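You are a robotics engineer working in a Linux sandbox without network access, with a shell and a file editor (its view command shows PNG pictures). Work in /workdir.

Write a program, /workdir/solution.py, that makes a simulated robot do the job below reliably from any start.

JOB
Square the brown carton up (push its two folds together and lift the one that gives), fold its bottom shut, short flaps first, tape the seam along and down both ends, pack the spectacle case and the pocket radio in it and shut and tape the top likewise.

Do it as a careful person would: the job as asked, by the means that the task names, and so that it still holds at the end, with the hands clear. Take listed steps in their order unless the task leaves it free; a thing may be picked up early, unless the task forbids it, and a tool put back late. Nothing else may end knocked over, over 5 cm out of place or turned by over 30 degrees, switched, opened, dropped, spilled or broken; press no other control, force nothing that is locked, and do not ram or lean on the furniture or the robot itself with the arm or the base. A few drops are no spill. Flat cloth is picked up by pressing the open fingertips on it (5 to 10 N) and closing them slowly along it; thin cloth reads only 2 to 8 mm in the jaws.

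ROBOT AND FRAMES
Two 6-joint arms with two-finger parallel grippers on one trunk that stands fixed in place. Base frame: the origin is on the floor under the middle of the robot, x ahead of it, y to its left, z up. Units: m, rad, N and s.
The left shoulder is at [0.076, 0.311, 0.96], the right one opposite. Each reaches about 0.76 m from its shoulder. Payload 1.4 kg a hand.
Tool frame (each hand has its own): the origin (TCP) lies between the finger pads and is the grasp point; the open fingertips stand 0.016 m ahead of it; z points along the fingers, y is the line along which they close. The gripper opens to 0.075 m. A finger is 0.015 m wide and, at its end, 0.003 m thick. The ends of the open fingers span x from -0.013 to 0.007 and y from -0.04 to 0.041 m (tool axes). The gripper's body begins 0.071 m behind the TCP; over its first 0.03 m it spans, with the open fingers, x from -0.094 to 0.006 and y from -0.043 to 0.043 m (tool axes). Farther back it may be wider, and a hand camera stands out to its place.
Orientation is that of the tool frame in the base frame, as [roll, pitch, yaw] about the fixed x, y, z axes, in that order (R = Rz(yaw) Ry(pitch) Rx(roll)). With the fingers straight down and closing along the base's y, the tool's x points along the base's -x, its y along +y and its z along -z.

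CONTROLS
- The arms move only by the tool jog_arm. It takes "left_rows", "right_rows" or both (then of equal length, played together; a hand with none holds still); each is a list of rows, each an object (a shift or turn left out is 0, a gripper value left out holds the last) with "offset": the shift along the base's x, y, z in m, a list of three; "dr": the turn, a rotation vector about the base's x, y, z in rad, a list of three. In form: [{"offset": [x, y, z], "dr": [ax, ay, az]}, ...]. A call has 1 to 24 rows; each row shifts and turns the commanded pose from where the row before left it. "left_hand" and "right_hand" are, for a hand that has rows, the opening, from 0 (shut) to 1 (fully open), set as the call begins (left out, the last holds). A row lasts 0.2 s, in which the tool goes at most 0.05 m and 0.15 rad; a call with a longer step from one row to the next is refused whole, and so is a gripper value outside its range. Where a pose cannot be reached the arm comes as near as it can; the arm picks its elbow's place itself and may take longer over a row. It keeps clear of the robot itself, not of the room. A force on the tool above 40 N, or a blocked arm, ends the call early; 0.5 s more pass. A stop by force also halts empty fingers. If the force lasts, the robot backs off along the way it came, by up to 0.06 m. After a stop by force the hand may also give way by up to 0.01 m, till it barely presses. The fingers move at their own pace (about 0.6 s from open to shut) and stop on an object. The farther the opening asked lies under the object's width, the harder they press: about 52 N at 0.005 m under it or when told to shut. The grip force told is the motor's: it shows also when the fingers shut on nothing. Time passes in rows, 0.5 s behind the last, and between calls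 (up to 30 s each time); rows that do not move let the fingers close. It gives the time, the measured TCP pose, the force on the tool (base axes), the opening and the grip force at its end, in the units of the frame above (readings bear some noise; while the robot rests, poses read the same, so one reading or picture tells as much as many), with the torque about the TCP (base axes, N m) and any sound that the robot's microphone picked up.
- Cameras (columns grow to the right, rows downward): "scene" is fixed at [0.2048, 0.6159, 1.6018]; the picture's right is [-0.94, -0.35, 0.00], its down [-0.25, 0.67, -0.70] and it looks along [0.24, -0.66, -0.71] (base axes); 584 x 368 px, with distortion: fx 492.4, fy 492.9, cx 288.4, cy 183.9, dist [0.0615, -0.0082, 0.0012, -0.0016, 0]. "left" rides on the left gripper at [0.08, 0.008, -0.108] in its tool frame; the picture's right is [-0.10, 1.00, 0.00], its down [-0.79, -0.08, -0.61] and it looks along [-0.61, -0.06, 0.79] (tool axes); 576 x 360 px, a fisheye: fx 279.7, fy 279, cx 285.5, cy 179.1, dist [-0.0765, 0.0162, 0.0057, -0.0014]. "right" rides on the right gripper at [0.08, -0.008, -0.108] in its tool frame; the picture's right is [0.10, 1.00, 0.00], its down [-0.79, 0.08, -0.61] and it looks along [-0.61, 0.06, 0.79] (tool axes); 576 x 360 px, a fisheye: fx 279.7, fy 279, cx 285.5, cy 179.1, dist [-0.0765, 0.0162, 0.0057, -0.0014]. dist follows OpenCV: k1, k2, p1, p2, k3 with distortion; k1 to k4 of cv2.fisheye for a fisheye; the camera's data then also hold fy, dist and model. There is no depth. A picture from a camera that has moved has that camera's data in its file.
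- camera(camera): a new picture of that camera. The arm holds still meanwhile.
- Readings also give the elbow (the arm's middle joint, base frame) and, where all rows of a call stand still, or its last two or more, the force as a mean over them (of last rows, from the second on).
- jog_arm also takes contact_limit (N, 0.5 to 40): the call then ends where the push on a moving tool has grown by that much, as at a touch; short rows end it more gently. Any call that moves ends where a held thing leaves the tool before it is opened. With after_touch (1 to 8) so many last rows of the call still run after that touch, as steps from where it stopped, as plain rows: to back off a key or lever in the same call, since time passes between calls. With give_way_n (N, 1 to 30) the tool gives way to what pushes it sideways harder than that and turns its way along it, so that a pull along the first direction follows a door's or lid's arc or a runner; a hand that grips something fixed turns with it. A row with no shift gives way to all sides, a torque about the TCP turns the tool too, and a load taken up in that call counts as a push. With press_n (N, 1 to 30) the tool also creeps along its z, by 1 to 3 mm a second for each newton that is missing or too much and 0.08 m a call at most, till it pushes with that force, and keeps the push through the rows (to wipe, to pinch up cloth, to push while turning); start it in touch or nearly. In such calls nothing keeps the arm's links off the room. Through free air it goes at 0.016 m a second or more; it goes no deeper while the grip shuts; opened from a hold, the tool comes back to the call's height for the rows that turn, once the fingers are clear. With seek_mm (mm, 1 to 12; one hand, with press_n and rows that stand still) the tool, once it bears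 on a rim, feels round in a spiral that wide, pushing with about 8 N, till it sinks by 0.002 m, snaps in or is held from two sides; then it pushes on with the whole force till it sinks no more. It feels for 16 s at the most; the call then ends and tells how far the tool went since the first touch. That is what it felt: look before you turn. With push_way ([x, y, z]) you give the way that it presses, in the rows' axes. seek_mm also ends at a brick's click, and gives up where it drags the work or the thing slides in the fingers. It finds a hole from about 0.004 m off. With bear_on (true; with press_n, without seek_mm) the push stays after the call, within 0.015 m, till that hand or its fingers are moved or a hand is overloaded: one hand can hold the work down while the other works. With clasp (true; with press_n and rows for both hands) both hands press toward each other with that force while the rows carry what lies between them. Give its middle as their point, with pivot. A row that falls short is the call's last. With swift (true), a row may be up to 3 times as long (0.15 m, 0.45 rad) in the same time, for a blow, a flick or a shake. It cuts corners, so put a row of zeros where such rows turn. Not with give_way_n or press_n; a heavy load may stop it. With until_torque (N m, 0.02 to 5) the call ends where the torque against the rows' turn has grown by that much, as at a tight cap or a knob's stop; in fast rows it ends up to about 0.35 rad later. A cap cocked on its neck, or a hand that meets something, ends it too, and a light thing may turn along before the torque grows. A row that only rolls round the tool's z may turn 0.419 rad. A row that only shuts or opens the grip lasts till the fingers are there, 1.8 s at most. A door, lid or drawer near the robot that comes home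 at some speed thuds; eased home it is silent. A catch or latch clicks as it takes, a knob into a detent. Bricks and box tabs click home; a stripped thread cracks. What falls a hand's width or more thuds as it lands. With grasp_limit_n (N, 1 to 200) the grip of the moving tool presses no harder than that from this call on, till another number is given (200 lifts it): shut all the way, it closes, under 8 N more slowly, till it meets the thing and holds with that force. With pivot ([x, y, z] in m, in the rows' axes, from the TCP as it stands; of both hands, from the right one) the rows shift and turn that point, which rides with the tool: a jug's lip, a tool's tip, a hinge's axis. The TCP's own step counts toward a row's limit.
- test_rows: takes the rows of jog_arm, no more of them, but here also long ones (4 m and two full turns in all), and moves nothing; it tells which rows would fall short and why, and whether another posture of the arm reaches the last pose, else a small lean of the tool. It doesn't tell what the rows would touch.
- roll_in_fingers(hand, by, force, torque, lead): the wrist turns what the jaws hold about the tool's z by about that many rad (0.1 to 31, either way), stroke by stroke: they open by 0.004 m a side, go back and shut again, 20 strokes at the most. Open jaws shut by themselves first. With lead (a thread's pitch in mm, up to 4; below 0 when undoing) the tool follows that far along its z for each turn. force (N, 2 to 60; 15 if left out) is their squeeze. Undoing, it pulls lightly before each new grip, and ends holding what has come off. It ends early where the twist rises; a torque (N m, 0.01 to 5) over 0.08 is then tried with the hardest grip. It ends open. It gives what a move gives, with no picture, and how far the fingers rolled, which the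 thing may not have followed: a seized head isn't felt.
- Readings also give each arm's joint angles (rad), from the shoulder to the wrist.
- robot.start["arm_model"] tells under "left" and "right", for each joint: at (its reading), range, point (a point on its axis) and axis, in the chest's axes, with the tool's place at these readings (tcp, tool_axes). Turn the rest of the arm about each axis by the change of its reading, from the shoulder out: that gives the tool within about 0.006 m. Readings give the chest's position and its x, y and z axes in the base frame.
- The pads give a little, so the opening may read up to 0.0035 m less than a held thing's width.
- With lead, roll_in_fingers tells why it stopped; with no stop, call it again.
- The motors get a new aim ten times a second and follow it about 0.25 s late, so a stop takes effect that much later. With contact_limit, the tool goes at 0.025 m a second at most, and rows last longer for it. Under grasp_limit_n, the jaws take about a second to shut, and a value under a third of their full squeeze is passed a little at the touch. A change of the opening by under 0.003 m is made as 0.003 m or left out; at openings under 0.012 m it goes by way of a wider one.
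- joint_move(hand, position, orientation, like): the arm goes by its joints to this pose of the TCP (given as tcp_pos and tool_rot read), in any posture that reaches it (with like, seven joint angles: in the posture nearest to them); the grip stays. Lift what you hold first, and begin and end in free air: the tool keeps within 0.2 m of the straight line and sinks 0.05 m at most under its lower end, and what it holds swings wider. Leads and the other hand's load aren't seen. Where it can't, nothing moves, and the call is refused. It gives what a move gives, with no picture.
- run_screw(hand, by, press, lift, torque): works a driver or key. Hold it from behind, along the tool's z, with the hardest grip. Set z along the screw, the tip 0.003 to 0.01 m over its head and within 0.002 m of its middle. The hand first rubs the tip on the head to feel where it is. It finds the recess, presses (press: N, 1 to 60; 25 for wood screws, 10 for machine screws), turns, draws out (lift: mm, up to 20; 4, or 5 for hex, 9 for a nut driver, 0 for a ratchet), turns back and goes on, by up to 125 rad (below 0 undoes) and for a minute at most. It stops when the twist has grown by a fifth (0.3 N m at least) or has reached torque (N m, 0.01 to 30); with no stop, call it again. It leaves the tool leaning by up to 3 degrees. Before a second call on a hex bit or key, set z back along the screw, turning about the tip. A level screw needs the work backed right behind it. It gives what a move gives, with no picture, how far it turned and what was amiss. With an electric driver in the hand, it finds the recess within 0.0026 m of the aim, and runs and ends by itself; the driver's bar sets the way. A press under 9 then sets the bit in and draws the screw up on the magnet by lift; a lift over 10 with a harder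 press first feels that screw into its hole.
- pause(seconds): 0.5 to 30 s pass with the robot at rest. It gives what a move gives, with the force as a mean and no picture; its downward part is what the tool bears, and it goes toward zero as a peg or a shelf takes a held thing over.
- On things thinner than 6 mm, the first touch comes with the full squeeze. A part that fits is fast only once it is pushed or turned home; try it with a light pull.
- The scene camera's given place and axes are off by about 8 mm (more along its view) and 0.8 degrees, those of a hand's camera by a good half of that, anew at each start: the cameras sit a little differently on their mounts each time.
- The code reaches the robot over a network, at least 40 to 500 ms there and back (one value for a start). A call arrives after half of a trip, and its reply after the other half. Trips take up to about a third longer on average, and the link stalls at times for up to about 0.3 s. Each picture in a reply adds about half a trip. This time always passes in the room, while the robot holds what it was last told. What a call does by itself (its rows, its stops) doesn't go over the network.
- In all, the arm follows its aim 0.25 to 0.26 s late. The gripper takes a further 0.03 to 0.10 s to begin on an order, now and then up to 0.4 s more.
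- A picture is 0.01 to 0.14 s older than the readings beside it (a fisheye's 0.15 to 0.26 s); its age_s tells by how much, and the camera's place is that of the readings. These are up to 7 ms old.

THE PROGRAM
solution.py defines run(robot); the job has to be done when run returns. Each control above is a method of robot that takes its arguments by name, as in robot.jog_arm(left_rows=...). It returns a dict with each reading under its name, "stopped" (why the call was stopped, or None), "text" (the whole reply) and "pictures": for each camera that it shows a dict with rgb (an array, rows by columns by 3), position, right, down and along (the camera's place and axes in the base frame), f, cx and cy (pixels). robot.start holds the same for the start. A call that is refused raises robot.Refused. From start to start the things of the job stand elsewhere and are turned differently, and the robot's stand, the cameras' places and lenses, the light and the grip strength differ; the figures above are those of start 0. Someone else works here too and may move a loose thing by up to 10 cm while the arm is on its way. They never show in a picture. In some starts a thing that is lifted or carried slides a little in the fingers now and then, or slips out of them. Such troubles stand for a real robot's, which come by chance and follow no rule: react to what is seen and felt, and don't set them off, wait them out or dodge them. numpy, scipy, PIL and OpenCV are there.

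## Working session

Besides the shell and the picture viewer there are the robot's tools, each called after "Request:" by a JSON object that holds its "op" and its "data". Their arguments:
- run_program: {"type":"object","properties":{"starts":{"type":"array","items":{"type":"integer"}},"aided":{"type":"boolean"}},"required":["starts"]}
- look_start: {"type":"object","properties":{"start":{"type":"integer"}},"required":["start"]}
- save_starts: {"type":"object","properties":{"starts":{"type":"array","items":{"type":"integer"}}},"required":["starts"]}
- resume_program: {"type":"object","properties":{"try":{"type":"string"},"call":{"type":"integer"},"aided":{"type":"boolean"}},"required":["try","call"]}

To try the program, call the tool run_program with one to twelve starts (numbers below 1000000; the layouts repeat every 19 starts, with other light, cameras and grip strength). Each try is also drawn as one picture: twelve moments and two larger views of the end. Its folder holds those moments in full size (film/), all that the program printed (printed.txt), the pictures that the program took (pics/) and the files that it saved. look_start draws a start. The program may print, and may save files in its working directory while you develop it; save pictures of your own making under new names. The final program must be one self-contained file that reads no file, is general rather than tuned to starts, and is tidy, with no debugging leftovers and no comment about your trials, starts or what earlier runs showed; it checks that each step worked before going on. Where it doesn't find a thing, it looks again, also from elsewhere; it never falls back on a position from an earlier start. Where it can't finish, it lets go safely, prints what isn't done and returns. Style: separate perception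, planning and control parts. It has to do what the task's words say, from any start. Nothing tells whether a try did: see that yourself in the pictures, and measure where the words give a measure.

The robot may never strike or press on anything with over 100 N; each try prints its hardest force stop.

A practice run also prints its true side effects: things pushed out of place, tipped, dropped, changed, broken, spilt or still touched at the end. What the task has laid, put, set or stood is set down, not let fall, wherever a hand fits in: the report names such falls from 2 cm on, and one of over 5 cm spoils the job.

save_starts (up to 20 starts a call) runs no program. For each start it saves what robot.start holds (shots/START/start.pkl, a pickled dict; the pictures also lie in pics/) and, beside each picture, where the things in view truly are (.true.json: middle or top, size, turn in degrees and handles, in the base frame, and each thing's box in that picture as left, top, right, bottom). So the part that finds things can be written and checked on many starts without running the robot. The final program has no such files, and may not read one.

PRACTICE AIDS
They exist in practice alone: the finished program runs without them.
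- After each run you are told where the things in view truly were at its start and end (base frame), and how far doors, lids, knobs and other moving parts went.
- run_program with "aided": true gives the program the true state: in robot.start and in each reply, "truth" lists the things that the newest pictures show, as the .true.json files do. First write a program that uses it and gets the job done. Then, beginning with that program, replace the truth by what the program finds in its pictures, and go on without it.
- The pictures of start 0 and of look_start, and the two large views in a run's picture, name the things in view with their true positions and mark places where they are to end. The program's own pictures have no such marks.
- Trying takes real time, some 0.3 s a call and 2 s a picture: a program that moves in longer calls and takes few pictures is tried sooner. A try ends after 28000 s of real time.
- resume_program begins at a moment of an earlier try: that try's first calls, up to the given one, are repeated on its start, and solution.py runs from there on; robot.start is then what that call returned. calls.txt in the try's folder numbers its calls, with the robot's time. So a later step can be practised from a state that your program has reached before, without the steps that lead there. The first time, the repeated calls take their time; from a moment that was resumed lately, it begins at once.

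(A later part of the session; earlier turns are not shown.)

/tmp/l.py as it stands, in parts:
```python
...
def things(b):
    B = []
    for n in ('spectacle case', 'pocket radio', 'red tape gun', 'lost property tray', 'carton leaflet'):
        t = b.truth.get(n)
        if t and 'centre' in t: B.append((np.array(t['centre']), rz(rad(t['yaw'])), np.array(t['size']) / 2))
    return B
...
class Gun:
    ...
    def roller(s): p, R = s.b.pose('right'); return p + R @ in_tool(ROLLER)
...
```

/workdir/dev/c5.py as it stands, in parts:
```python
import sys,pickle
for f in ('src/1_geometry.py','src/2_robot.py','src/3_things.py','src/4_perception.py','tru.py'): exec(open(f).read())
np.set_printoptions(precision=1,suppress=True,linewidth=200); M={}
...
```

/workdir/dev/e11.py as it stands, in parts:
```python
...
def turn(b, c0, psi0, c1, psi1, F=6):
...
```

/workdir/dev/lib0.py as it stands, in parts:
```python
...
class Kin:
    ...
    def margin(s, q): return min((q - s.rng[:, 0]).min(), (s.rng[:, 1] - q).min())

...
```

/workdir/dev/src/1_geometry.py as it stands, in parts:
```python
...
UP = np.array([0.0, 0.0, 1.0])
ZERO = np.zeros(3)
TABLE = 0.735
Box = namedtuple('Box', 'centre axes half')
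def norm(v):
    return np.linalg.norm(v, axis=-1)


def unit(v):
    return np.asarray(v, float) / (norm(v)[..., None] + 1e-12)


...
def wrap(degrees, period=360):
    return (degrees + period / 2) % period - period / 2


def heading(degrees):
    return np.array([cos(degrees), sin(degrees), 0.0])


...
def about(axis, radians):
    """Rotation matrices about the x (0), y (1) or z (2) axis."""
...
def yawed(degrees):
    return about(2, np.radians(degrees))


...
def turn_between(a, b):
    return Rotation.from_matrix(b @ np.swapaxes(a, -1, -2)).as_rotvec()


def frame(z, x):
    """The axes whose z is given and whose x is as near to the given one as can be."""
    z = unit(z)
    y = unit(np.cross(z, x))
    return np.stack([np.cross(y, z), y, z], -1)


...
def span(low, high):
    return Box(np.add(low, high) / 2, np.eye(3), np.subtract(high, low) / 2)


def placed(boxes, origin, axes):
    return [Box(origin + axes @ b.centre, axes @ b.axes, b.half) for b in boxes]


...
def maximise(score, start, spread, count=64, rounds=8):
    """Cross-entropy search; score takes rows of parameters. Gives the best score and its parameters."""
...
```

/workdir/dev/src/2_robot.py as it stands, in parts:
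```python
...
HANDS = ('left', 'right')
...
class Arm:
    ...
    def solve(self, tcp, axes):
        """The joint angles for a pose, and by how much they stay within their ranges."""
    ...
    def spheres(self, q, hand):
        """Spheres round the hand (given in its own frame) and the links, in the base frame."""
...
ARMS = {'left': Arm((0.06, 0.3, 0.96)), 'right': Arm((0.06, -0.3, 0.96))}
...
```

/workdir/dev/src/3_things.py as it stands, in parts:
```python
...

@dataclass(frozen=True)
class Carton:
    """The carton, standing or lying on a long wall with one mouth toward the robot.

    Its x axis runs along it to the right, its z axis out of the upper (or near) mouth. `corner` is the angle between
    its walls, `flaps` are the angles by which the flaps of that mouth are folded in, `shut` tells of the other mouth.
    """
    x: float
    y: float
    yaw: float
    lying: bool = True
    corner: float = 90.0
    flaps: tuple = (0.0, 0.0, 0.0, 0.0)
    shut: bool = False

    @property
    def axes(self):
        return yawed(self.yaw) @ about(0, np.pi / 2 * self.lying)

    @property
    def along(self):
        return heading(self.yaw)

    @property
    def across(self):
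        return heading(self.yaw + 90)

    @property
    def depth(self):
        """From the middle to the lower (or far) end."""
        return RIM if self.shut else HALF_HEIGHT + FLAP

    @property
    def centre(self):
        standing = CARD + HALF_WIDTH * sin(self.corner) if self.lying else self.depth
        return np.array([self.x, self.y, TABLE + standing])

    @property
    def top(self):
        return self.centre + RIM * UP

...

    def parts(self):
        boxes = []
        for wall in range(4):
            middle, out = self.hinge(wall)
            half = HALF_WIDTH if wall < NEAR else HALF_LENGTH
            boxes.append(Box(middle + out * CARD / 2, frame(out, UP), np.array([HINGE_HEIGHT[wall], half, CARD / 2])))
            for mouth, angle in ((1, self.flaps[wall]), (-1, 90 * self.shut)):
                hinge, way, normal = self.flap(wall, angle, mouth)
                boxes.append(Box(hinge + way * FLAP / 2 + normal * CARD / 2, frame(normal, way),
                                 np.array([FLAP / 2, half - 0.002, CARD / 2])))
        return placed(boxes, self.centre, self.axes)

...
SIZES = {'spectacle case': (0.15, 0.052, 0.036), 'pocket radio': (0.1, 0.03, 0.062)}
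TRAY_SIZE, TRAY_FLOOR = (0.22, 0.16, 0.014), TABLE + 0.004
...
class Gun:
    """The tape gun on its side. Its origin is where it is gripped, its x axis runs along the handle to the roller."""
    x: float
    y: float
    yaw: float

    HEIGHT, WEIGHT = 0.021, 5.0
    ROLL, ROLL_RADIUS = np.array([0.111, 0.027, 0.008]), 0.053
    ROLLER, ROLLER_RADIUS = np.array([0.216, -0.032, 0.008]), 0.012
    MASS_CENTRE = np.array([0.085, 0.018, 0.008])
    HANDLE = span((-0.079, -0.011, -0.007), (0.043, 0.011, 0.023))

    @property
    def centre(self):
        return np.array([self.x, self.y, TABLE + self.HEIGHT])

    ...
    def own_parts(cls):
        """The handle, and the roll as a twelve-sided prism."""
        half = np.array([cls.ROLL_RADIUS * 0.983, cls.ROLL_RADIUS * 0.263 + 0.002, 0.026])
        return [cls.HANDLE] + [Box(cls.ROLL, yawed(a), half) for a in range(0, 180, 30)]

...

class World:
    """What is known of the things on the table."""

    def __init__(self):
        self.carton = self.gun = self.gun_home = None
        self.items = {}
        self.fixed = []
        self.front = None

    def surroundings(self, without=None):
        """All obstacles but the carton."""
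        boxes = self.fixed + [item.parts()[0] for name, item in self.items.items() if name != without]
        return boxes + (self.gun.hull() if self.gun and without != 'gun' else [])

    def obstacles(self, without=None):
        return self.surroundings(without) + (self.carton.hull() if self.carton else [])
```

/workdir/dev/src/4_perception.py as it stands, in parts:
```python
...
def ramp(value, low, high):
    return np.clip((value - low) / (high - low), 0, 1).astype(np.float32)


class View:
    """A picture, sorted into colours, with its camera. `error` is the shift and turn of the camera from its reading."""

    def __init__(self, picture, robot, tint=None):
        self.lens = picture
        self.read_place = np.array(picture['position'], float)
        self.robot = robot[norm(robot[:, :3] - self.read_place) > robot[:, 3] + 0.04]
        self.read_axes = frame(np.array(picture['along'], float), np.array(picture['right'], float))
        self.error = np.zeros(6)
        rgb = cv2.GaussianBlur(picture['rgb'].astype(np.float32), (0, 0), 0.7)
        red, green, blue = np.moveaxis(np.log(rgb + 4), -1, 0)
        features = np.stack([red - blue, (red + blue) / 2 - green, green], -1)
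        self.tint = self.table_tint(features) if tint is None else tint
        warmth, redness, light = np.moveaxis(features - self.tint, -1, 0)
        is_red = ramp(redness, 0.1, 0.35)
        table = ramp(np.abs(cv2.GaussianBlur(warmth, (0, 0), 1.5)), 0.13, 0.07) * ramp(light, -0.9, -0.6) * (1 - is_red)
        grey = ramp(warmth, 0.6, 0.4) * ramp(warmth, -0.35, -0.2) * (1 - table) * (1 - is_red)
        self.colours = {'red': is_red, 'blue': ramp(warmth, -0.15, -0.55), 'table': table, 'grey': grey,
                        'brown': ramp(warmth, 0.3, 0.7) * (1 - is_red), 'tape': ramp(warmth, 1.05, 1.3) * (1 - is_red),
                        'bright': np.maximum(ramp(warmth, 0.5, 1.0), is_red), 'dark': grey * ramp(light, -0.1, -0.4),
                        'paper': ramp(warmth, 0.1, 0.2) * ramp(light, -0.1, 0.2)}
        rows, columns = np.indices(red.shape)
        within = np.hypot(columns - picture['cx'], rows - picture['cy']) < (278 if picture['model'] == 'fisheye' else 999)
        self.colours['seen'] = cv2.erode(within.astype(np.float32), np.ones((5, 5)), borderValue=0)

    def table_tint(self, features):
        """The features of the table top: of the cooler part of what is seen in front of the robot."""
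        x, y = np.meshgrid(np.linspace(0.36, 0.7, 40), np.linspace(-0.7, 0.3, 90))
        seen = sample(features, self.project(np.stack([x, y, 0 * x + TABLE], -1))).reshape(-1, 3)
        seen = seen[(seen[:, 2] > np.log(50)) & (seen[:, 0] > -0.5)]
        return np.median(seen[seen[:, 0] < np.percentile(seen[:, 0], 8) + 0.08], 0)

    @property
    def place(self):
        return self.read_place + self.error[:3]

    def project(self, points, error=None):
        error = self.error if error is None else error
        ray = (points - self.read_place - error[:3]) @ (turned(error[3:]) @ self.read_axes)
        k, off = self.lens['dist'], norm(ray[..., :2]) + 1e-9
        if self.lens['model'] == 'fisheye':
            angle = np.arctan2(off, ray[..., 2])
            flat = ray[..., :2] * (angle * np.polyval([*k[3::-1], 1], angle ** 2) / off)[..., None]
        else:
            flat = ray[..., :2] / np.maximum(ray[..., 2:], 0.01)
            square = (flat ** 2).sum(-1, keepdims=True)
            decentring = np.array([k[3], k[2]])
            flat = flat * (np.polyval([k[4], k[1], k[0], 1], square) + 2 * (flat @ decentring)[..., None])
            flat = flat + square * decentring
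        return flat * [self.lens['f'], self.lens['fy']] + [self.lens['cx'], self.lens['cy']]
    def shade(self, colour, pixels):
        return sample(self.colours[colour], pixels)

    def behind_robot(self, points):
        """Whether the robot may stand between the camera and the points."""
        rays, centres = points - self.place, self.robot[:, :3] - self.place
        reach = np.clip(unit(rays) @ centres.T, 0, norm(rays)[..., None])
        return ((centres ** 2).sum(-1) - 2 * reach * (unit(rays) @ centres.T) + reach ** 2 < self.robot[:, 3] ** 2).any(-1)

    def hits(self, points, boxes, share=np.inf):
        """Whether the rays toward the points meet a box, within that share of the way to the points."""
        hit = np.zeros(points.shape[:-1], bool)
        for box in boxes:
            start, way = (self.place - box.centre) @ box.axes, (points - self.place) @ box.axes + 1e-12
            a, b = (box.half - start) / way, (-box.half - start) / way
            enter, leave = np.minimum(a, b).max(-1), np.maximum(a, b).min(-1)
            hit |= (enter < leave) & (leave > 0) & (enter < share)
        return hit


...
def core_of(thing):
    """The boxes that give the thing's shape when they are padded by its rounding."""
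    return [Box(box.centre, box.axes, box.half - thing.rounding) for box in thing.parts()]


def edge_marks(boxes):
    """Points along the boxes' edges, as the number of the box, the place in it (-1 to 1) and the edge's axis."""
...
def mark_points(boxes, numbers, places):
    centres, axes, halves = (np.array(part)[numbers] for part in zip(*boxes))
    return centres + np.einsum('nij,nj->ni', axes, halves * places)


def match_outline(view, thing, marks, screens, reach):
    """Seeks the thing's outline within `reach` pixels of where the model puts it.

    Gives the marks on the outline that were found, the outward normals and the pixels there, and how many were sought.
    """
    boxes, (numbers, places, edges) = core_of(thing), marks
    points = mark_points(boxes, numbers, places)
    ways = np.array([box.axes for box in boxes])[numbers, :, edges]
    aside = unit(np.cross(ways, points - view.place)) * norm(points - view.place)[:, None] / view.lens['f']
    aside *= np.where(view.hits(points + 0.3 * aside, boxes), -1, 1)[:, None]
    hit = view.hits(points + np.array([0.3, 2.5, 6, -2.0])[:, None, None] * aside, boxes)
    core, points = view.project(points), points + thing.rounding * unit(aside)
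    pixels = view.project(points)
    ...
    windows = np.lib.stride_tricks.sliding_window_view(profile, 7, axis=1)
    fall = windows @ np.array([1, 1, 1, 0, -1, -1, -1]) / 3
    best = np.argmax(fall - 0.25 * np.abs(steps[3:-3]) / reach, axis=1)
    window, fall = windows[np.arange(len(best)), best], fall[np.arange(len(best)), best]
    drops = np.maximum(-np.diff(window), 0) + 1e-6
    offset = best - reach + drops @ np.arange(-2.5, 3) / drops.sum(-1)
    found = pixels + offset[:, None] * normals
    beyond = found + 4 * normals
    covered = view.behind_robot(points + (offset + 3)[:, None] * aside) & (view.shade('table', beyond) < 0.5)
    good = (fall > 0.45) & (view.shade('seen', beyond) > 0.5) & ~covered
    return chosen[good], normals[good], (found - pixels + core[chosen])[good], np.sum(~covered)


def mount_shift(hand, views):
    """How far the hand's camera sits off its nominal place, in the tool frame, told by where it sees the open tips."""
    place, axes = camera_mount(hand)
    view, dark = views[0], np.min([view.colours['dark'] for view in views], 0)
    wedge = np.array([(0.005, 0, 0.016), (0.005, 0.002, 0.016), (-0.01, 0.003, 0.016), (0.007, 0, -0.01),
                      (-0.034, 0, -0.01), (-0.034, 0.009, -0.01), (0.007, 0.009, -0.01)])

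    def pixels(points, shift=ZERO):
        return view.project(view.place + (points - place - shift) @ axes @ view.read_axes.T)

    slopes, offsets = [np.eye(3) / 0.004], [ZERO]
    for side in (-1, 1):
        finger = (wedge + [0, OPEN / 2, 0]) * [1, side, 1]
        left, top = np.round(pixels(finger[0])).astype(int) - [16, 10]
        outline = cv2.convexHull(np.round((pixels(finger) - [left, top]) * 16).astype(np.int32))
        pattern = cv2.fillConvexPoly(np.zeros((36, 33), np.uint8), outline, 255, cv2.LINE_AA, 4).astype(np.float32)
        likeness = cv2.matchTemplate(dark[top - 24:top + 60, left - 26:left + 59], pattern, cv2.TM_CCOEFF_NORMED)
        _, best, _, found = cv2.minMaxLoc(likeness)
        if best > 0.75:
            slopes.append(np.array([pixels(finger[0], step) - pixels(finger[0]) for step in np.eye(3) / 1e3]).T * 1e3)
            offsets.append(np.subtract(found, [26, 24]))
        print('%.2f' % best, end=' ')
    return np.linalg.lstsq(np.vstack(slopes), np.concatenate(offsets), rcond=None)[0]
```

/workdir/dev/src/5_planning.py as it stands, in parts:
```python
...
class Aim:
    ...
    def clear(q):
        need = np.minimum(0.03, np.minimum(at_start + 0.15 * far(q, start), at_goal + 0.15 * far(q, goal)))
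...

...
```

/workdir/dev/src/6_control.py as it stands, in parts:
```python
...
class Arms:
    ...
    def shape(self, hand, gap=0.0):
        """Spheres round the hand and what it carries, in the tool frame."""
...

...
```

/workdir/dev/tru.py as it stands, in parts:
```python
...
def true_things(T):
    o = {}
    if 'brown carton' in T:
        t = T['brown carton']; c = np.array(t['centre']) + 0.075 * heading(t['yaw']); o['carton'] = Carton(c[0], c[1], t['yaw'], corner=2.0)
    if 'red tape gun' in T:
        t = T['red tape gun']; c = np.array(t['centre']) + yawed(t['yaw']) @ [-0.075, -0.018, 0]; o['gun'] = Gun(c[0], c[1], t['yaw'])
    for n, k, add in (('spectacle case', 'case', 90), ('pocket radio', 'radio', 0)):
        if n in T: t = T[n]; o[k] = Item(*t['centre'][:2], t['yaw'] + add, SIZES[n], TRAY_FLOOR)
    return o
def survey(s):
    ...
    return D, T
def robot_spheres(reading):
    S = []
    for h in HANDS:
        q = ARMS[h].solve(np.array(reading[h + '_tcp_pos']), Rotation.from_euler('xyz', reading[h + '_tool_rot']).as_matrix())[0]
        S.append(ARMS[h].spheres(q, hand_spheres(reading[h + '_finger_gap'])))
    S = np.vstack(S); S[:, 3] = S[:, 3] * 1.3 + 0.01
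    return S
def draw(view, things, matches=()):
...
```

```bash
cd /workdir/dev
python - <<'E'
s=open('src/3_things.py').read()
a=s.index("@dataclass(frozen=True)\nclass Carton"); b=s.index("    @property\n    def axes(self):")
s=s[:a]+'''@dataclass(frozen=True)
class Thing:
    """Something on the table. It is made of boxes (`parts`) with rounded edges and shows in one `colour`.

    `leeway` is how far each of its parameters may be off. `probes` are points in its own level frame, each set with
    the colour that it shows.
    """
    x: float
    y: float
    yaw: float

    rounding = 0.0
    leeway = (0.05, 0.05, 20.0)

    @property
    def place(self):
        return np.array([self.x, self.y, 0.0])

    @property
    def along(self):
        return heading(self.yaw)

    @property
    def across(self):
        return heading(self.yaw + 90)

    def at(self, place, yaw):
        return replace(self, x=place[0], y=place[1], yaw=yaw)

    def varied(self, by):
        return replace(self, x=self.x + by[0], y=self.y + by[1], yaw=self.yaw + by[2])

    def hull(self):
        return self.parts()


def lattice(xs, ys, z):
    return np.array([(x, y, z) for x in xs for y in ys])


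def ring(half_x, half_y, z):
    return np.vstack([lattice(np.linspace(-half_x, half_x, 7), (-half_y, half_y), z),
                      lattice((-half_x, half_x), np.linspace(-half_y, half_y, 6)[1:-1], z)])


@dataclass(frozen=True)
class Carton(Thing):
    """The carton, standing or lying on a long wall with one mouth toward the robot.

    Its x axis runs along it to the right, its z axis out of the upper (or near) mouth. `corner` is the angle between
    its walls, `flaps` are the angles by which the flaps of that mouth are folded in, `shut` tells of the other mouth.
    """
    lying: bool = True
    corner: float = 90.0
    flaps: tuple = (0.0, 0.0, 0.0, 0.0)
    shut: bool = False

    colour = 'brown'

    @property
    def leeway(self):
        corner = 0.1 if self.shut else 12.0 if self.lying and self.corner > 6 else 2.0
        return (0.05, 0.05, 20.0, corner) + (1.0 if self.lying else 10.0,) * 4

    def varied(self, by):
        return replace(super().varied(by), corner=self.corner + by[3], flaps=tuple(np.add(self.flaps, by[4:])))

    def probes(self):
        corners = lattice((-0.85, 0, 0.85), (-0.88, 0, 0.88), 0)
        return [(np.vstack([b.centre + corners * b.half @ b.axes.T for b in self.at(ZERO, 0).parts()]), 'brown')]

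'''+s[b:]
s=s.replace('''    @property
    def along(self):
        return heading(self.yaw)

    @property
    def across(self):
        return heading(self.yaw + 90)

    @property
    def depth''','''    @property
    def depth''')
a=s.index("@dataclass(frozen=True)\nclass Item"); b=s.index("    HEIGHT, WEIGHT")
s=s[:a]+'''@dataclass(frozen=True)
class Item(Thing):
    """A block-shaped thing that stands on a surface at height `base`; its x axis is its long one."""
    base: float = TABLE + 0.004

    @property
    def centre(self):
        return self.place + (self.base + self.half[2]) * UP

    def parts(self):
        return [Box(self.centre, yawed(self.yaw), np.array(self.half))]

    def probes(self):
        length, width, height = self.half
        top = lattice(np.linspace(-length, length, 9) * 0.88, np.linspace(-width, width, 3) * 0.6, self.base + 2 * height)
        return [(top - 0.4 * self.rounding * UP, self.colour)]


class Case(Item):
    name, colour, half, rounding = 'spectacle case', 'red', (0.075, 0.026, 0.018), 0.0115


class Radio(Item):
    name, colour, half, rounding = 'pocket radio', 'blue', (0.05, 0.015, 0.0285), 0.004


class Tray(Thing):
    name = 'tray'

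    def parts(self):
        return [Box(self.place + (TABLE + 0.007) * UP, yawed(self.yaw), np.array([0.11, 0.08, 0.007]))]

    def probes(self):
        return [(ring(0.103, 0.073, TABLE + 0.01), 'dark'), (ring(0.123, 0.093, TABLE + 0.005), 'table')]


class Leaflet(Thing):
    """The folded sheet that stands behind the work like a tent; its origin is the middle of its front foot."""
    name = 'leaflet'

    def parts(self):
        face = Box(np.array([0, 0.052, TABLE + 0.131]), about(0, np.radians(-20)), np.array([0.21, 0.004, 0.141]))
        return placed([face, span((-0.21, 0.09, TABLE), (0.21, 0.193, TABLE + 0.265))], self.place, yawed(self.yaw))

    def probes(self):
        rises = np.linspace(0.01, 0.12, 5)
        face = [(x, 0.364 * rise, TABLE + rise) for x in np.linspace(-0.202, 0.202, 11) for rise in rises
                if rise == rises[0] or abs(x) > 0.2]
        round_it = [lattice(np.linspace(-0.2, 0.2, 11), [-0.01], TABLE), lattice((-0.225, 0.225), rises - 0.02, TABLE)]
        return [(np.array(face), 'paper'), (np.vstack(round_it), 'worktop')]


class Gun(Thing):
    """The tape gun on its side. Its origin is where it is gripped, its x axis runs along the handle to the roller."""
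    name, colour, rounding = 'tape gun', 'bright', 0.003

'''+s[b:]
s=s.replace('''    def parts(self):
        return placed(self.own_parts(), self.centre, yawed(self.yaw))
''','''    def parts(self):
        return placed(self.own_parts(), self.centre, yawed(self.yaw))

    def probes(self):
        top = self.ROLL + (TABLE + self.HEIGHT + 0.026) * UP
        circle = np.array([heading(a) for a in range(0, 360, 30)])
        handle = lattice(np.linspace(-0.072, 0.036, 8), (-0.005, 0.005), TABLE + self.HEIGHT + 0.018)
        return [(np.vstack([handle, top + 0.022 * circle]), 'red'), (top + 0.044 * circle, 'brown')]
''')
s=s.replace("        return np.array([self.x, self.y, TABLE + self.HEIGHT])","        return self.place + (TABLE + self.HEIGHT) * UP").replace("        return np.array([self.x, self.y, TABLE + standing])","        return self.place + (TABLE + standing) * UP")
s=s.replace("ROLL, ROLL_RADIUS = np.array([0.111, 0.027, 0.008])","ROLL, ROLL_RADIUS = np.array([0.111, 0.027, 0.009])")
a=s.index("class World:")
s=s[:a]+'''class World:
    """What is known of the table: the things on it by name, the carton, and the x of its front edge."""

    def __init__(self):
        self.things, self.carton, self.front = {}, None, None

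    def surroundings(self, *without):
        """All obstacles but the carton."""
        return [box for name, thing in self.things.items() if name not in without for box in thing.hull()]

    def obstacles(self, *without):
        return self.surroundings(*without) + self.carton.hull()


'''
s=s.replace("    colour = 'brown'\n","    name, colour = 'carton', 'brown'\n")
open('src/3_things.py','w').write(s)

s=open('src/4_perception.py').read()
a=s.index("class View:"); b=s.index("    def table_tint")
s=s[:a]+'''class View:
    """A picture, sorted into colours, with its camera. `error` is the shift and turn of the camera from its reading.

    `joints` are those read at the arm that carries the camera, `robot` is spheres round both arms.
    """

    def __init__(self, name, picture, joints, robot, tint):
        self.name, self.lens, self.joints = name, picture, joints
        self.read_place = np.array(picture['position'], float)
        self.read_axes = frame(np.array(picture['along'], float), np.array(picture['right'], float))
        self.error = np.zeros(6)
        red, green, blue = np.moveaxis(np.log(cv2.GaussianBlur(np.float32(picture['rgb']), (0, 0), 0.7) + 4), -1, 0)
        features = np.stack([red - blue, (red + blue) / 2 - green, green], -1)
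        self.tint = self.table_tint(features) if tint is None else tint
        warmth, redness, light = np.moveaxis(features - self.tint, -1, 0)
        is_red, smooth = ramp(redness, 0.1, 0.35), cv2.GaussianBlur(warmth, (0, 0), 1.5)
        brown, blue = ramp(warmth, 0.3, 0.7) * (1 - is_red), ramp(warmth, -0.15, -0.55)
        table = ramp(np.abs(smooth), 0.15, 0.09) * ramp(light, -0.9, -0.6) * (1 - is_red)
        grey = np.clip(1 - table - brown - blue - is_red, 0, 1)
        paper = ramp(smooth, 0.08, 0.16) * ramp(warmth, 0.65, 0.5) * ramp(light, -0.25, 0.05)
        self.colours = {'red': is_red, 'blue': blue, 'brown': brown, 'table': table, 'worktop': table + brown,
                        'tape': ramp(warmth, 1.1, 1.35) * (1 - is_red), 'grey': grey, 'paper': paper,
                        'bright': np.maximum(ramp(warmth, 0.5, 1.0), is_red), 'dark': grey * ramp(light, -0.1, -0.4)}
        rows, columns = np.indices(red.shape)
        within = np.hypot(columns - picture['cx'], rows - picture['cy']) < (278 if name in HANDS else np.inf)
        self.colours['seen'] = cv2.erode(np.float32(within), np.ones((5, 5)), borderValue=0)
        self.colours['clear'] = self.colours['seen'] * (1 - self.shadow_of(robot) * np.float32(grey > 0.4))

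    def shadow_of(self, spheres):
        """Where in the picture the spheres may be, given a wide margin."""
        mask = np.zeros(self.lens['rgb'].shape[:2], np.float32)
        rays, radii = spheres[:, :3] - self.read_place, 1.35 * spheres[:, 3] + 0.01
        ahead = (norm(rays) > radii + 0.04) & (unit(rays) @ self.read_axes[:, 2] > 0.35)
        sizes = 1.15 * self.lens['f'] * radii / norm(rays)
        for (column, row), size in zip(self.project(spheres[ahead, :3]), sizes[ahead]):
            cv2.circle(mask, (int(column), int(row)), int(size), 1, -1)
        return mask

'''+s[b:]
a=s.index("    def behind_robot"); b=s.index("    def hits")
s=s[:a]+s[b:]
s=s.replace("""    covered = view.behind_robot(points + (offset + 3)[:, None] * aside) & (view.shade('table', beyond) < 0.5)
    good = (fall > 0.45) & (view.shade('seen', beyond) > 0.5) & ~covered
    return chosen[good], normals[good], (found - pixels + core[chosen])[good], np.sum(~covered)""","""    clear = view.shade('clear', beyond) > 0.5
    good = (fall > 0.45) & clear
    return Match(chosen[good], normals[good], (found - pixels + core[chosen])[good], clear.sum())""")
s=s.replace('''def match_outline(view, thing, marks, screens, reach):
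    """Seeks the thing's outline within `reach` pixels of where the model puts it.

    Gives the marks on the outline that were found, the outward normals and the pixels there, and how many were sought.
    """''','''Match = namedtuple('Match', 'marks normals pixels sought')


def match_outline(view, thing, marks, screens, reach):
    """Seeks the thing's outline within `reach` pixels of where the model puts it; the boxes `screens` may hide it."""''')
s=s.replace("""    wedge = np.array([(0.005, 0, 0.016), (0.005, 0.002, 0.016), (-0.01, 0.003, 0.016), (0.007, 0, -0.01),
                      (-0.034, 0, -0.01), (-0.034, 0.009, -0.01), (0.007, 0.009, -0.01)])""","""    wedge = np.array([(0.002, 0.001, 0.016), (0.002, 0.003, 0.016), (-0.012, 0.004, 0.016), (0.004, 0.001, -0.01),
                      (-0.036, 0.001, -0.01), (-0.036, 0.01, -0.01), (0.004, 0.01, -0.01)])""").replace("        print('%.2f' % best, end=' ')\n","")
s=s.replace("        if best > 0.75:","        if 0.8 < best < 0.995:")
s+='''def likeness(views, probes, poses):
    """For rows of x, y and yaw: how well the probes show their colours, from -0.5 to 1, summed over the views."""
    total = 0
    for points, colour in probes:
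        world = points @ np.swapaxes(yawed(poses[:, 2]), 1, 2) + (poses * [1, 1, 0])[:, None]
        for view in views:
            pixels = view.project(world)
            total = total + (1.5 * view.shade(colour, pixels) - 0.5 * view.shade('clear', pixels)).sum(-1)
    return total / sum(len(points) for points, _ in probes)


def search(views, thing, spread):
    """Where about the views show the thing, given the spread of its x, y and yaw; and how well they show it there."""
    probes, start = thing.probes(), np.array([thing.x, thing.y, thing.yaw])
    poses = start + np.array(spread) * np.random.default_rng(0).uniform(-1, 1, (int(300 + 2e4 * spread[0]), 3))
    poses[0] = start
    scores = likeness(views, probes, poses)
    tops = [maximise(lambda p: likeness(views, probes, p), poses[k], [0.02, 0.02, 12], 48, 6)
            for k in np.argsort(-scores)[:3]]
    score, pose = max(tops, key=lambda top: top[0])
    return (thing.at(pose, pose[2]), score) if score > 1.04 * scores[0] + 0.02 else (thing, scores[0])


def align(view, things):
    """Turns a camera that is not calibrated yet until it roughly sees the things where they are."""
    start = view.error.copy()

    def score(turn):
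        view.error = start + np.r_[ZERO, turn]
        return sum(likeness([view], probes, pose)[0] for probes, pose in placed_probes) - 5 * turn @ turn

    placed_probes = [(thing.probes(), np.array([[thing.x, thing.y, thing.yaw]])) for thing in things]
    score(maximise(lambda turns: np.array([score(turn) for turn in turns]), ZERO, [0.035] * 3, 40, 5)[1])


def front_edge(views):
    """The x at which the table's colour begins."""
    xs = np.arange(0.12, 0.5, 0.004)
    points = lattice(xs, np.linspace(-0.5, 0.1, 40), TABLE).reshape(len(xs), -1, 3)
    cover = sum(view.shade('worktop', view.project(points)).mean(1) for view in views)
    return xs[4 + np.argmax(np.convolve(cover, [1, 1, 1, 1, 0, -1, -1, -1, -1], 'valid'))]


Sighting = namedtuple('Sighting', 'thing agreement doubt')


class Calibration:
    """What the pictures have told of the errors of the readings.

    The state holds, for each arm, the offsets of its six joints and a shift, then the scene camera's shift and turn.
    """
    ARM_SPREAD = [0.01, 0.02, 0.025, 0.05, 0.03, 0.04, 0.004, 0.004, 0.004]
    SPREAD = np.array(2 * ARM_SPREAD + [0.01] * 3 + [0.012] * 3)
    WOBBLE = np.array([0.002] * 3 + [0.007] * 3)

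    def __init__(self):
        self.state, self.covariance = np.zeros(24), np.diag(self.SPREAD ** 2)
        self.mount = {hand: ZERO for hand in HANDS}

    def offsets(self, hand):
        return np.split(self.state[9 * HANDS.index(hand):][:9], [6])

    def camera_errors(self, view, states):
        if view.name not in HANDS:
            return states[:, 18:]
        arm, own = ARMS[view.name], states[:, 9 * HANDS.index(view.name):]
        (tcp, axes), (true_tcp, true_axes) = arm.pose(view.joints), arm.pose(view.joints + own[:, :6])
        place = true_tcp + own[:, 6:9] + true_axes @ ((view.read_place - tcp) @ axes + self.mount[view.name])
        return np.hstack([place - view.read_place, turn_between(axes, true_axes)])

    def correct(self, view):
        view.error = self.camera_errors(view, self.state[None])[0]
        return view

    def fit(self, views, things, screens, reaches=(10, 7, 5, 3, 3)):
        """Fits things and cameras to the outlines together, and learns from it if they agree. Gives the sightings."""
        spreads = [self.WOBBLE * (1 if view.name in HANDS else 0.1) for view in views] + [t.leeway for t in things]
        ends = np.cumsum([24] + [len(spread) for spread in spreads])
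        slots = [slice(a, b) for a, b in zip(ends, ends[1:])]
        prior = np.diag(np.r_[np.zeros(24), np.concatenate(spreads) ** -2.0])
        prior[:24, :24] = np.linalg.inv(self.covariance)
        marks = [edge_marks(core_of(thing)) for thing in things]
        x = np.zeros(ends[-1])
        for view, slot in zip(views, slots):
            x[slot] = view.error - self.camera_errors(view, self.state[None])[0]
        for reach in reaches:
            fitted = [thing.varied(x[slot]) for thing, slot in zip(things, slots[len(views):])]
            slopes, misses, sizes, owners, sought = self.linearise(views, fitted, marks, screens, slots, x, reach)
            step = 0 * x
            for _ in range(4):
                weights = 1 / (1 + ((misses + slopes @ step) / (reach / 3)) ** 2) / sizes ** 2
                information = slopes.T @ (slopes * weights[:, None]) + prior
                step = -np.linalg.solve(information, slopes.T @ (weights * misses) + prior @ x)
            x, misses = x + step, misses + slopes @ step
        covariance = np.linalg.inv(information)
        sightings = []
        for number, (thing, slot) in enumerate(zip(things, slots[len(views):])):
            agreement = np.sum((owners == number) & (np.abs(misses) < 1.5 + 0.3 * sizes)) / (sought[number] + 4)
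            sightings.append(Sighting(thing.varied(x[slot]), agreement, np.sqrt(np.trace(covariance[slot, slot][:2, :2]))))
        if sightings[0].agreement > 0.7:
            self.state = self.state + x[:24]
            self.covariance = 0.97 * covariance[:24, :24] + 0.03 * np.diag(self.SPREAD ** 2) / 4
        return sightings

    def linearise(self, views, things, marks, screens, slots, x, reach):
        """For all outline points that are found: the slopes of their misses, the misses, their scatter and owners."""
        rows, sought = [], np.zeros(len(things))
        shapes = [[core_of(thing.varied(step * 1e-3)) for step in np.diag(thing.leeway)] for thing in things]
        for view, view_slot in zip(views, slots):
            errors = self.camera_errors(view, self.state + x[:24] + np.vstack([np.zeros(24), 1e-5 * np.eye(24)]))
            view.error = errors[0] + x[view_slot]
            for number, (thing, (numbers, places, _), slot) in enumerate(zip(things, marks, slots[len(views):])):
                others = screens + [box for other in things if other is not thing for box in other.hull()]
                match = match_outline(view, thing, marks[number], others, reach)
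                sought[number] += match.sought

                def miss(boxes, error=0):
                    points = mark_points(boxes, numbers[match.marks], places[match.marks])
                    return ((view.project(points, view.error + error) - match.pixels) * match.normals).sum(-1)

                core = core_of(thing)
                here, slopes = miss(core), np.zeros((len(match.marks), len(x)))
                slopes[:, view_slot] = np.array([miss(core, step) - here for step in 1e-5 * np.eye(6)]).T / 1e-5
                slopes[:, :24] = slopes[:, view_slot] @ (errors[1:] - errors[0]).T / 1e-5
                slopes[:, slot] = np.array([miss(boxes) - here for boxes in shapes[number]]).T * 1e3 / thing.leeway
                size = 2 * np.hypot(0.6, 0.001 * view.lens['f'] / norm(thing.centre - view.place))
                rows.append((slopes, here, 0 * here + size, 0 * here + number))
        return *(np.concatenate(part) for part in zip(*rows)), sought


'''
open('src/4_perception.py','w').write(s)
s=open('tru.py').read()
s=s.replace("for n, k, add in (('spectacle case', 'case', 90), ('pocket radio', 'radio', 0)):\n        if n in T: t = T[n]; o[k] = Item(*t['centre'][:2], t['yaw'] + add, SIZES[n], TRAY_FLOOR)","""for n, K, add in (('spectacle case', Case, 90), ('pocket radio', Radio, 0), ('lost property tray', Tray, 90)):
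        if n in T: t = T[n]; o[K.name] = K(*t['centre'][:2], t['yaw'] + add)
    if 'carton leaflet' in T: t = T['carton leaflet']; c = np.array(t['centre']) - 0.0965 * heading(t['yaw'] + 90); o['leaflet'] = Leaflet(c[0], c[1], t['yaw'])""").replace("o['gun']","o['tape gun']")
s=s.replace("; S[:, 3] = S[:, 3] * 1.3 + 0.01","")
s+='''def read_joints(reading, h):
    return ARMS[h].solve(np.array(reading[h + '_tcp_pos']), Rotation.from_euler('xyz', reading[h + '_tool_rot']).as_matrix())[0] if h in HANDS else None
def err(a, b, period=180): return '%s(%.0f %.0f %.1f)' % (a.name[:4], 1000 * (a.x - b.x), 1000 * (a.y - b.y), wrap(a.yaw - b.yaw, period))
'''
open('tru.py','w').write(s)
E
cat > c6.py <<'E'
import sys,pickle,time
for f in ('src/1_geometry.py','src/2_robot.py','src/3_things.py','src/4_perception.py','tru.py'): exec(open(f).read())
np.set_printoptions(precision=1,suppress=True,linewidth=200); ims=[]
for s in map(int,sys.argv[1:]):
    t0=time.time(); D,T=survey(s); TT=true_things(T); st=pickle.load(open(f'/workdir/shots/{s}/start.pkl','rb')); cal=Calibration(); tint={}
    def view(n,p,rd):
        v=View(n,p,read_joints(rd,n),robot_spheres(rd),tint.get(n)); tint[n]=v.tint; return v
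    V=[view(d['name'],d['picture'],d['reading']) for d in D]; V0=[view(n,st['pictures'][n],st) for n in ('left','right','scene')]
    for i,h in enumerate(HANDS): cal.mount[h]=mount_shift(h,[V[3+i],V0[i]])
    W=[cal.correct(v) for v in V[:3]+V0]
    c,sc=search(W,Carton(0.48,-0.2,-90,corner=2),(0.2,0.35,90)); g,sg=search(W,Gun(0.48,-0.45,0),(0.2,0.45,180))
    for v in W:
        if v.name in HANDS: align(v,[c,g])
    S=cal.fit(W,[c,g],[],(14,10,7,5,3,3)); c,g=[x.thing for x in S]; W=[cal.correct(v) for v in W]
    r,sr=search(W,Radio(0.48,0.15,0),(0.2,0.3,90)); k,sk=search(W,Case(r.x,r.y,r.yaw),(0.2,0.2,90))
    S=cal.fit(W,[c,g,r,k],[]); c,g,r,k=[x.thing for x in S]
    t,stt=search(W,Tray((r.x+k.x)/2,(r.y+k.y)/2,k.yaw),(0.06,0.06,30)); l,sl=search(W,Leaflet(0.7,-0.15,-90),(0.18,0.3,40))
    print(s,*[err(x,TT[x.name]) if x.name in TT else '%s?(%.2f %.2f %.0f)'%(x.name,x.x,x.y,x.yaw) for x in (c,g,r,k,t,l)],'front %.3f'%front_edge(W),'\n    scores',*['%.1f'%x for x in (sc,sg,sr,sk,stt,sl)],'agree',*['%.2f/%.1f'%(x.agreement,1000*x.doubt) for x in S],'t %.1f'%(time.time()-t0),1000*cal.mount['left'],1000*cal.mount['right'])
    ims.append(draw(W[s%2],[c,g,r,k,t,l]))
ims+=[0*ims[0]]*(-len(ims)%3)
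cv2.imwrite('/workdir/pics/a.png',np.vstack([np.hstack(ims[k:k+3]) for k in range(0,len(ims),3)]))
E
python c6.py 0 1 2 3 4 5 6 7 8 9
```

```text
0 cart(-3 -1 -0.7) tape(-7 -3 -1.0) pock(3 0 -0.2) spec(2 1 -1.2) tray(3 1 0.8) leaf(2 -0 -0.2) front 0.292 
    scores 5.1 2.5 4.0 5.3 3.8 4.4 agree 0.98/5.2 0.89/6.5 0.93/5.3 0.94/5.1 t 2.3 [7.5 3.  0.9] [-2.5  2.8 -0.6]
1 cart(4 -4 -0.1) tape(3 -5 -0.4) pock(6 -4 -1.0) spec(5 -3 0.1) tray(6 2 1.1) leaf(5 -2 0.9) front 0.348 
    scores 4.3 2.0 3.8 4.9 4.4 4.2 agree 0.99/5.7 0.82/7.4 0.92/5.5 0.92/5.4 t 2.2 [0.3 2.9 5. ] [-6.9 -0.7  5.5]
2 cart(17 -6 -0.1) tape(18 -8 -1.2) pock(20 0 0.1) spec(17 -1 0.5) tray(20 0 2.5) leaflet?(0.85 -0.18 -69) front 0.364 
    scores 4.6 3.1 4.6 5.7 4.4 4.1 agree 0.99/5.5 0.91/6.5 0.94/5.7 0.94/5.5 t 2.2 [ 2.9 -3.1  3.9] [ 5.7 -3.1 -2.2]
3 cart(5 -5 0.1) tape(4 -7 -0.1) pock(8 -1 0.9) spec(7 -2 -0.4) tray(13 1 -0.4) leaf(273 18 -59.7) front 0.252 
    scores 5.0 2.2 3.7 4.3 4.6 3.8 agree 0.99/6.0 0.91/7.4 0.60/5.1 0.97/5.2 t 2.2 [ 3.6 -1.   5.6] [-0.7  0.6  3.7]
4 cart(-8 -8 -1.3) tape(-12 -8 -1.5) pock(-0 -5 -1.5) spec(-2 -6 -1.5) tray(-2 -5 0.5) leaflet?(0.83 -0.10 -106) front 0.340 
    scores 4.8 3.0 3.4 4.4 4.5 3.6 agree 0.99/5.5 0.83/6.7 0.68/5.3 0.94/5.2 t 2.2 [-4.9  4.9  0.9] [-4.4 -1.1 -2.4]
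5 cart(4 -3 -0.3) tape(3 -4 -0.3) pock(6 0 0.3) spec(7 -1 -0.2) tray(6 -3 1.2) leaflet?(0.79 -0.28 -73) front 0.348 
    scores 4.8 1.5 5.0 5.1 4.7 3.7 agree 1.00/4.9 0.85/5.7 0.95/5.6 0.97/5.4 t 2.2 [-2.6 -4.5 -3.7] [-0.6  6.4 -2.8]
6 cart(1 -3 -0.5) tape(3 -4 -0.9) pock(4 3 -0.9) spec(3 1 -0.7) tray(4 3 1.3) leaflet?(0.80 -0.18 -107) front 0.300 
    scores 4.4 2.2 4.3 5.5 3.9 3.4 agree 0.99/5.5 0.83/7.1 0.69/5.0 0.90/5.0 t 2.3 [-9.5 -4.6  3.9] [-8.8  1.4  7.4]
7 cart(-3 1 -0.1) tape(-2 0 0.1) pock(-1 3 0.9) spec(-1 5 -0.3) tray(-2 4 1.7) leaflet?(0.67 -0.27 -84) front 0.296 
    scores 4.9 1.9 4.4 3.9 4.8 4.6 agree 0.99/5.1 0.85/6.0 0.54/5.3 0.94/5.6 t 2.4 [-1.4  0.2  1. ] [ 1.5  2.7 -2.4]
8 cart(3 2 0.5) tape(3 -1 0.1) pock(3 2 -1.8) spec(3 5 -0.0) tray(3 2 2.0) leaf(9 4 1.1) front 0.296 
    scores 4.4 1.9 2.6 4.6 5.0 4.0 agree 0.99/5.0 0.85/6.0 0.66/5.3 0.95/5.4 t 2.3 [-4.9  3.2 -3.8] [-2.8  2.  -2.4]
9 cart(5 -7 -0.9) tape(3 -7 -0.8) pock(12 -4 -0.8) spec(11 -4 -1.7) tray(13 -7 -1.8) leaf(7 -1 -0.1) front 0.252 
    scores 4.8 2.2 3.1 4.8 4.1 4.3 agree 0.99/5.1 0.82/6.2 0.72/5.1 0.97/5.1 t 2.3 [ 1.8  2.2 -3.6] [-2.2 -0.9  5.2]
```

```bash
cd /workdir/dev; python - <<'E'
s=open('src/3_things.py').read()
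a=s.index("        rises = np.linspace(0.01, 0.12, 5)"); b=s.index("class Gun(Thing)")
s=s[:a]+'''        def on_face(xs, rises):
            return np.array([(x, 0.364 * rise, TABLE + rise) for x in xs for rise in rises])

        margin = [on_face(np.linspace(-0.2, 0.2, 11), [0.008]), on_face((-0.202, 0.202), np.linspace(0.03, 0.24, 6))]
        drawings = on_face(np.add.outer((-0.145, -0.045, 0.055, 0.155), (-0.01, 0.01)).ravel(), (0.055, 0.07, 0.16, 0.175))
        beside = [lattice(np.linspace(-0.2, 0.2, 11), [-0.015], TABLE), lattice((-0.23, 0.23), (0, 0.04, 0.08), TABLE)]
        return [(np.vstack(margin), 'paper'), (drawings, 'brown'), (np.vstack(beside), 'worktop')]


'''+s[b:]
open('src/3_things.py','w').write(s)
s=open('c6.py').read()
s=s.replace("    ims.append(draw(W[s%2],[c,g,r,k,t,l]))","""    I=draw(W[1],[c,g,r,k,t,l])
    for P,col in l.probes():
        for p in W[1].project(P@yawed(l.yaw).T+l.place): cv2.circle(I,tuple(np.round(p).astype(int)),2,(0,0,255),-1)
    ims.append(I); cams=pickle.load(open('/tmp/cams.pkl','rb'))[s]; o=[]
    for i in (3,4,5,6,8,9,10,11):
        v=cal.correct(V[i]); S=cal.fit([v],[c],[b for x in (g,r,k,l) for b in x.hull()]); c2=S[0].thing; c=c2 if S[0].agreement>0.7 else c
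        e=np.r_[(c2.place-TT['carton'].place)[:2],0]+np.cross(np.radians(wrap(c2.yaw-TT['carton'].yaw,180))*UP,v.place-c2.place)
        o.append('%s%.1f%s'%(v.name[0],S[0].agreement,(1000*(v.error[:3]-cams[i][4][:3]-e)).round(0)))
    print('    rel',*o,err(c,TT['carton']))""")
open('c6.py','w').write(s)
E
python c6.py 0 1 2 3 4 5 6 7 8 9 | grep -v scores
```

```text
0 cart(-3 -1 -0.7) tape(-7 -3 -1.0) pock(3 0 -0.2) spec(2 1 -1.2) tray(3 1 0.8) leaf(7 -2 -0.9) front 0.292 
    rel l1.0[ 5.  6. -2.] r1.0[-1.  0.  3.] l1.0[ 6.  1. -6.] r1.0[ 1. -0.  1.] l1.0[6. 5. 1.] r1.0[ 2. -1. -5.] l1.0[ 3. -1.  2.] r0.9[ 1. -3. -2.] cart(-10 2 -0.6)
1 cart(4 -4 -0.1) tape(3 -5 -0.4) pock(6 -4 -1.0) spec(5 -3 0.1) tray(6 2 1.1) leaf(12 0 -0.2) front 0.348 
    rel l1.0[ 1. -0.  5.] r1.0[-3.  2.  3.] l1.0[2. 5. 3.] r1.0[ 2. -1.  1.] l1.0[2. 0. 5.] r1.0[ 1. -5. -1.] l0.9[4. 3. 2.] r1.0[-2. -1. -2.] cart(3 -1 -0.1)
2 cart(17 -6 -0.1) tape(18 -8 -1.2) pock(20 0 0.1) spec(17 -1 0.5) tray(20 0 2.5) leaflet?(0.86 -0.18 -70) front 0.364 
    rel l0.9[1. 0. 3.] r1.0[-1.  1.  4.] l1.0[-1.  3.  5.] r1.0[ 2. -2.  4.] l1.0[ 1. -0.  4.] r1.0[ 3. -2.  0.] l0.8[6. 3. 6.] r1.0[0. 2. 2.] cart(17 -2 -0.4)
3 cart(5 -5 0.1) tape(4 -7 -0.1) pock(8 -1 0.9) spec(7 -2 -0.4) tray(13 1 -0.4) leaf(13 5 -0.7) front 0.252 
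    rel l1.0[3. 6. 4.] r1.0[-3.  4.  3.] l1.0[-0.  5.  1.] r1.0[ 1. -1.  5.] l1.0[2. 6. 5.] r1.0[ 1. -2.  4.] l0.8[9. 5. 5.] r1.0[ 1. -0.  2.] cart(6 -5 0.1)
4 cart(-8 -8 -1.3) tape(-12 -8 -1.5) pock(-0 -5 -1.5) spec(-2 -6 -1.5) tray(-2 -5 0.5) leaflet?(0.84 -0.10 -107) front 0.340 
    rel l0.9[-0. -2.  3.] r1.0[ 4. -3.  1.] l1.0[-0.  5. -2.] r1.0[-1. -6.  0.] l1.0[-0. -3.  5.] r1.0[-0. -3. -3.] l0.9[-2. -6.  8.] r1.0[2. 4. 3.] cart(-8 -4 -1.1)
5 cart(4 -3 -0.3) tape(3 -4 -0.3) pock(6 0 0.3) spec(7 -1 -0.2) tray(6 -3 1.2) leaflet?(0.80 -0.28 -73) front 0.348 
    rel l1.0[3. 2. 3.] r1.0[ 3. -3.  2.] l1.0[-0.  1.  2.] r1.0[ 3. -2.  1.] l1.0[ 2. -0.  2.] r1.0[ 1.  1. -5.] l1.0[-1.  0. -0.] r1.0[1. 1. 3.] cart(1 -1 -0.5)
6 cart(1 -3 -0.5) tape(3 -4 -0.9) pock(4 3 -0.9) spec(3 1 -0.7) tray(4 3 1.3) leaflet?(0.81 -0.18 -107) front 0.300 
    rel l1.0[6. 3. 8.] r0.9[0. 1. 5.] l1.0[1. 6. 3.] r1.0[-0. -5.  2.] l1.0[-2. -2.  7.] r1.0[-2. -1.  1.] l0.9[-2.  1.  6.] r1.0[-2.  0. -0.] cart(1 -1 -0.7)
7 cart(-3 1 -0.1) tape(-2 0 0.1) pock(-1 3 0.9) spec(-1 5 -0.3) tray(-2 4 1.7) leaflet?(0.68 -0.27 -86) front 0.296 
    rel l1.0[5. 1. 6.] r0.9[-5.  3.  3.] l1.0[-0.  4.  6.] r1.0[ 2. -3.  2.] l1.0[ 1. -1.  3.] r1.0[-2. -2.  1.] l0.9[ 1. -4.  8.] r1.0[-4. -1. -2.] cart(-4 3 -0.3)
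8 cart(3 2 0.5) tape(3 -1 0.1) pock(3 2 -1.8) spec(3 5 -0.0) tray(3 2 2.0) leaf(15 4 -0.0) front 0.296 
    rel l1.0[7. 8. 2.] r1.0[-15.  -0.   4.] l1.0[1. 2. 1.] r1.0[-1.  1.  1.] l1.0[2. 2. 2.] r1.0[-1. -0.  1.] l1.0[17. -0.  7.] r1.0[ 2. -0.  3.] cart(2 -2 0.3)
9 cart(5 -7 -0.9) tape(3 -7 -0.8) pock(12 -4 -0.8) spec(11 -4 -1.7) tray(13 -7 -1.8) leaf(17 -10 -0.4) front 0.252 
    rel l1.0[-0.  0.  1.] r1.0[2. 0. 4.] l1.0[-1.  2. -0.] r1.0[ 3. -3.  1.] l1.0[2. 1. 1.] r1.0[-2. -0.  1.] l0.9[ 6. -1.  2.] r1.0[-2. -1. -0.] cart(6 -7 -0.8)
```

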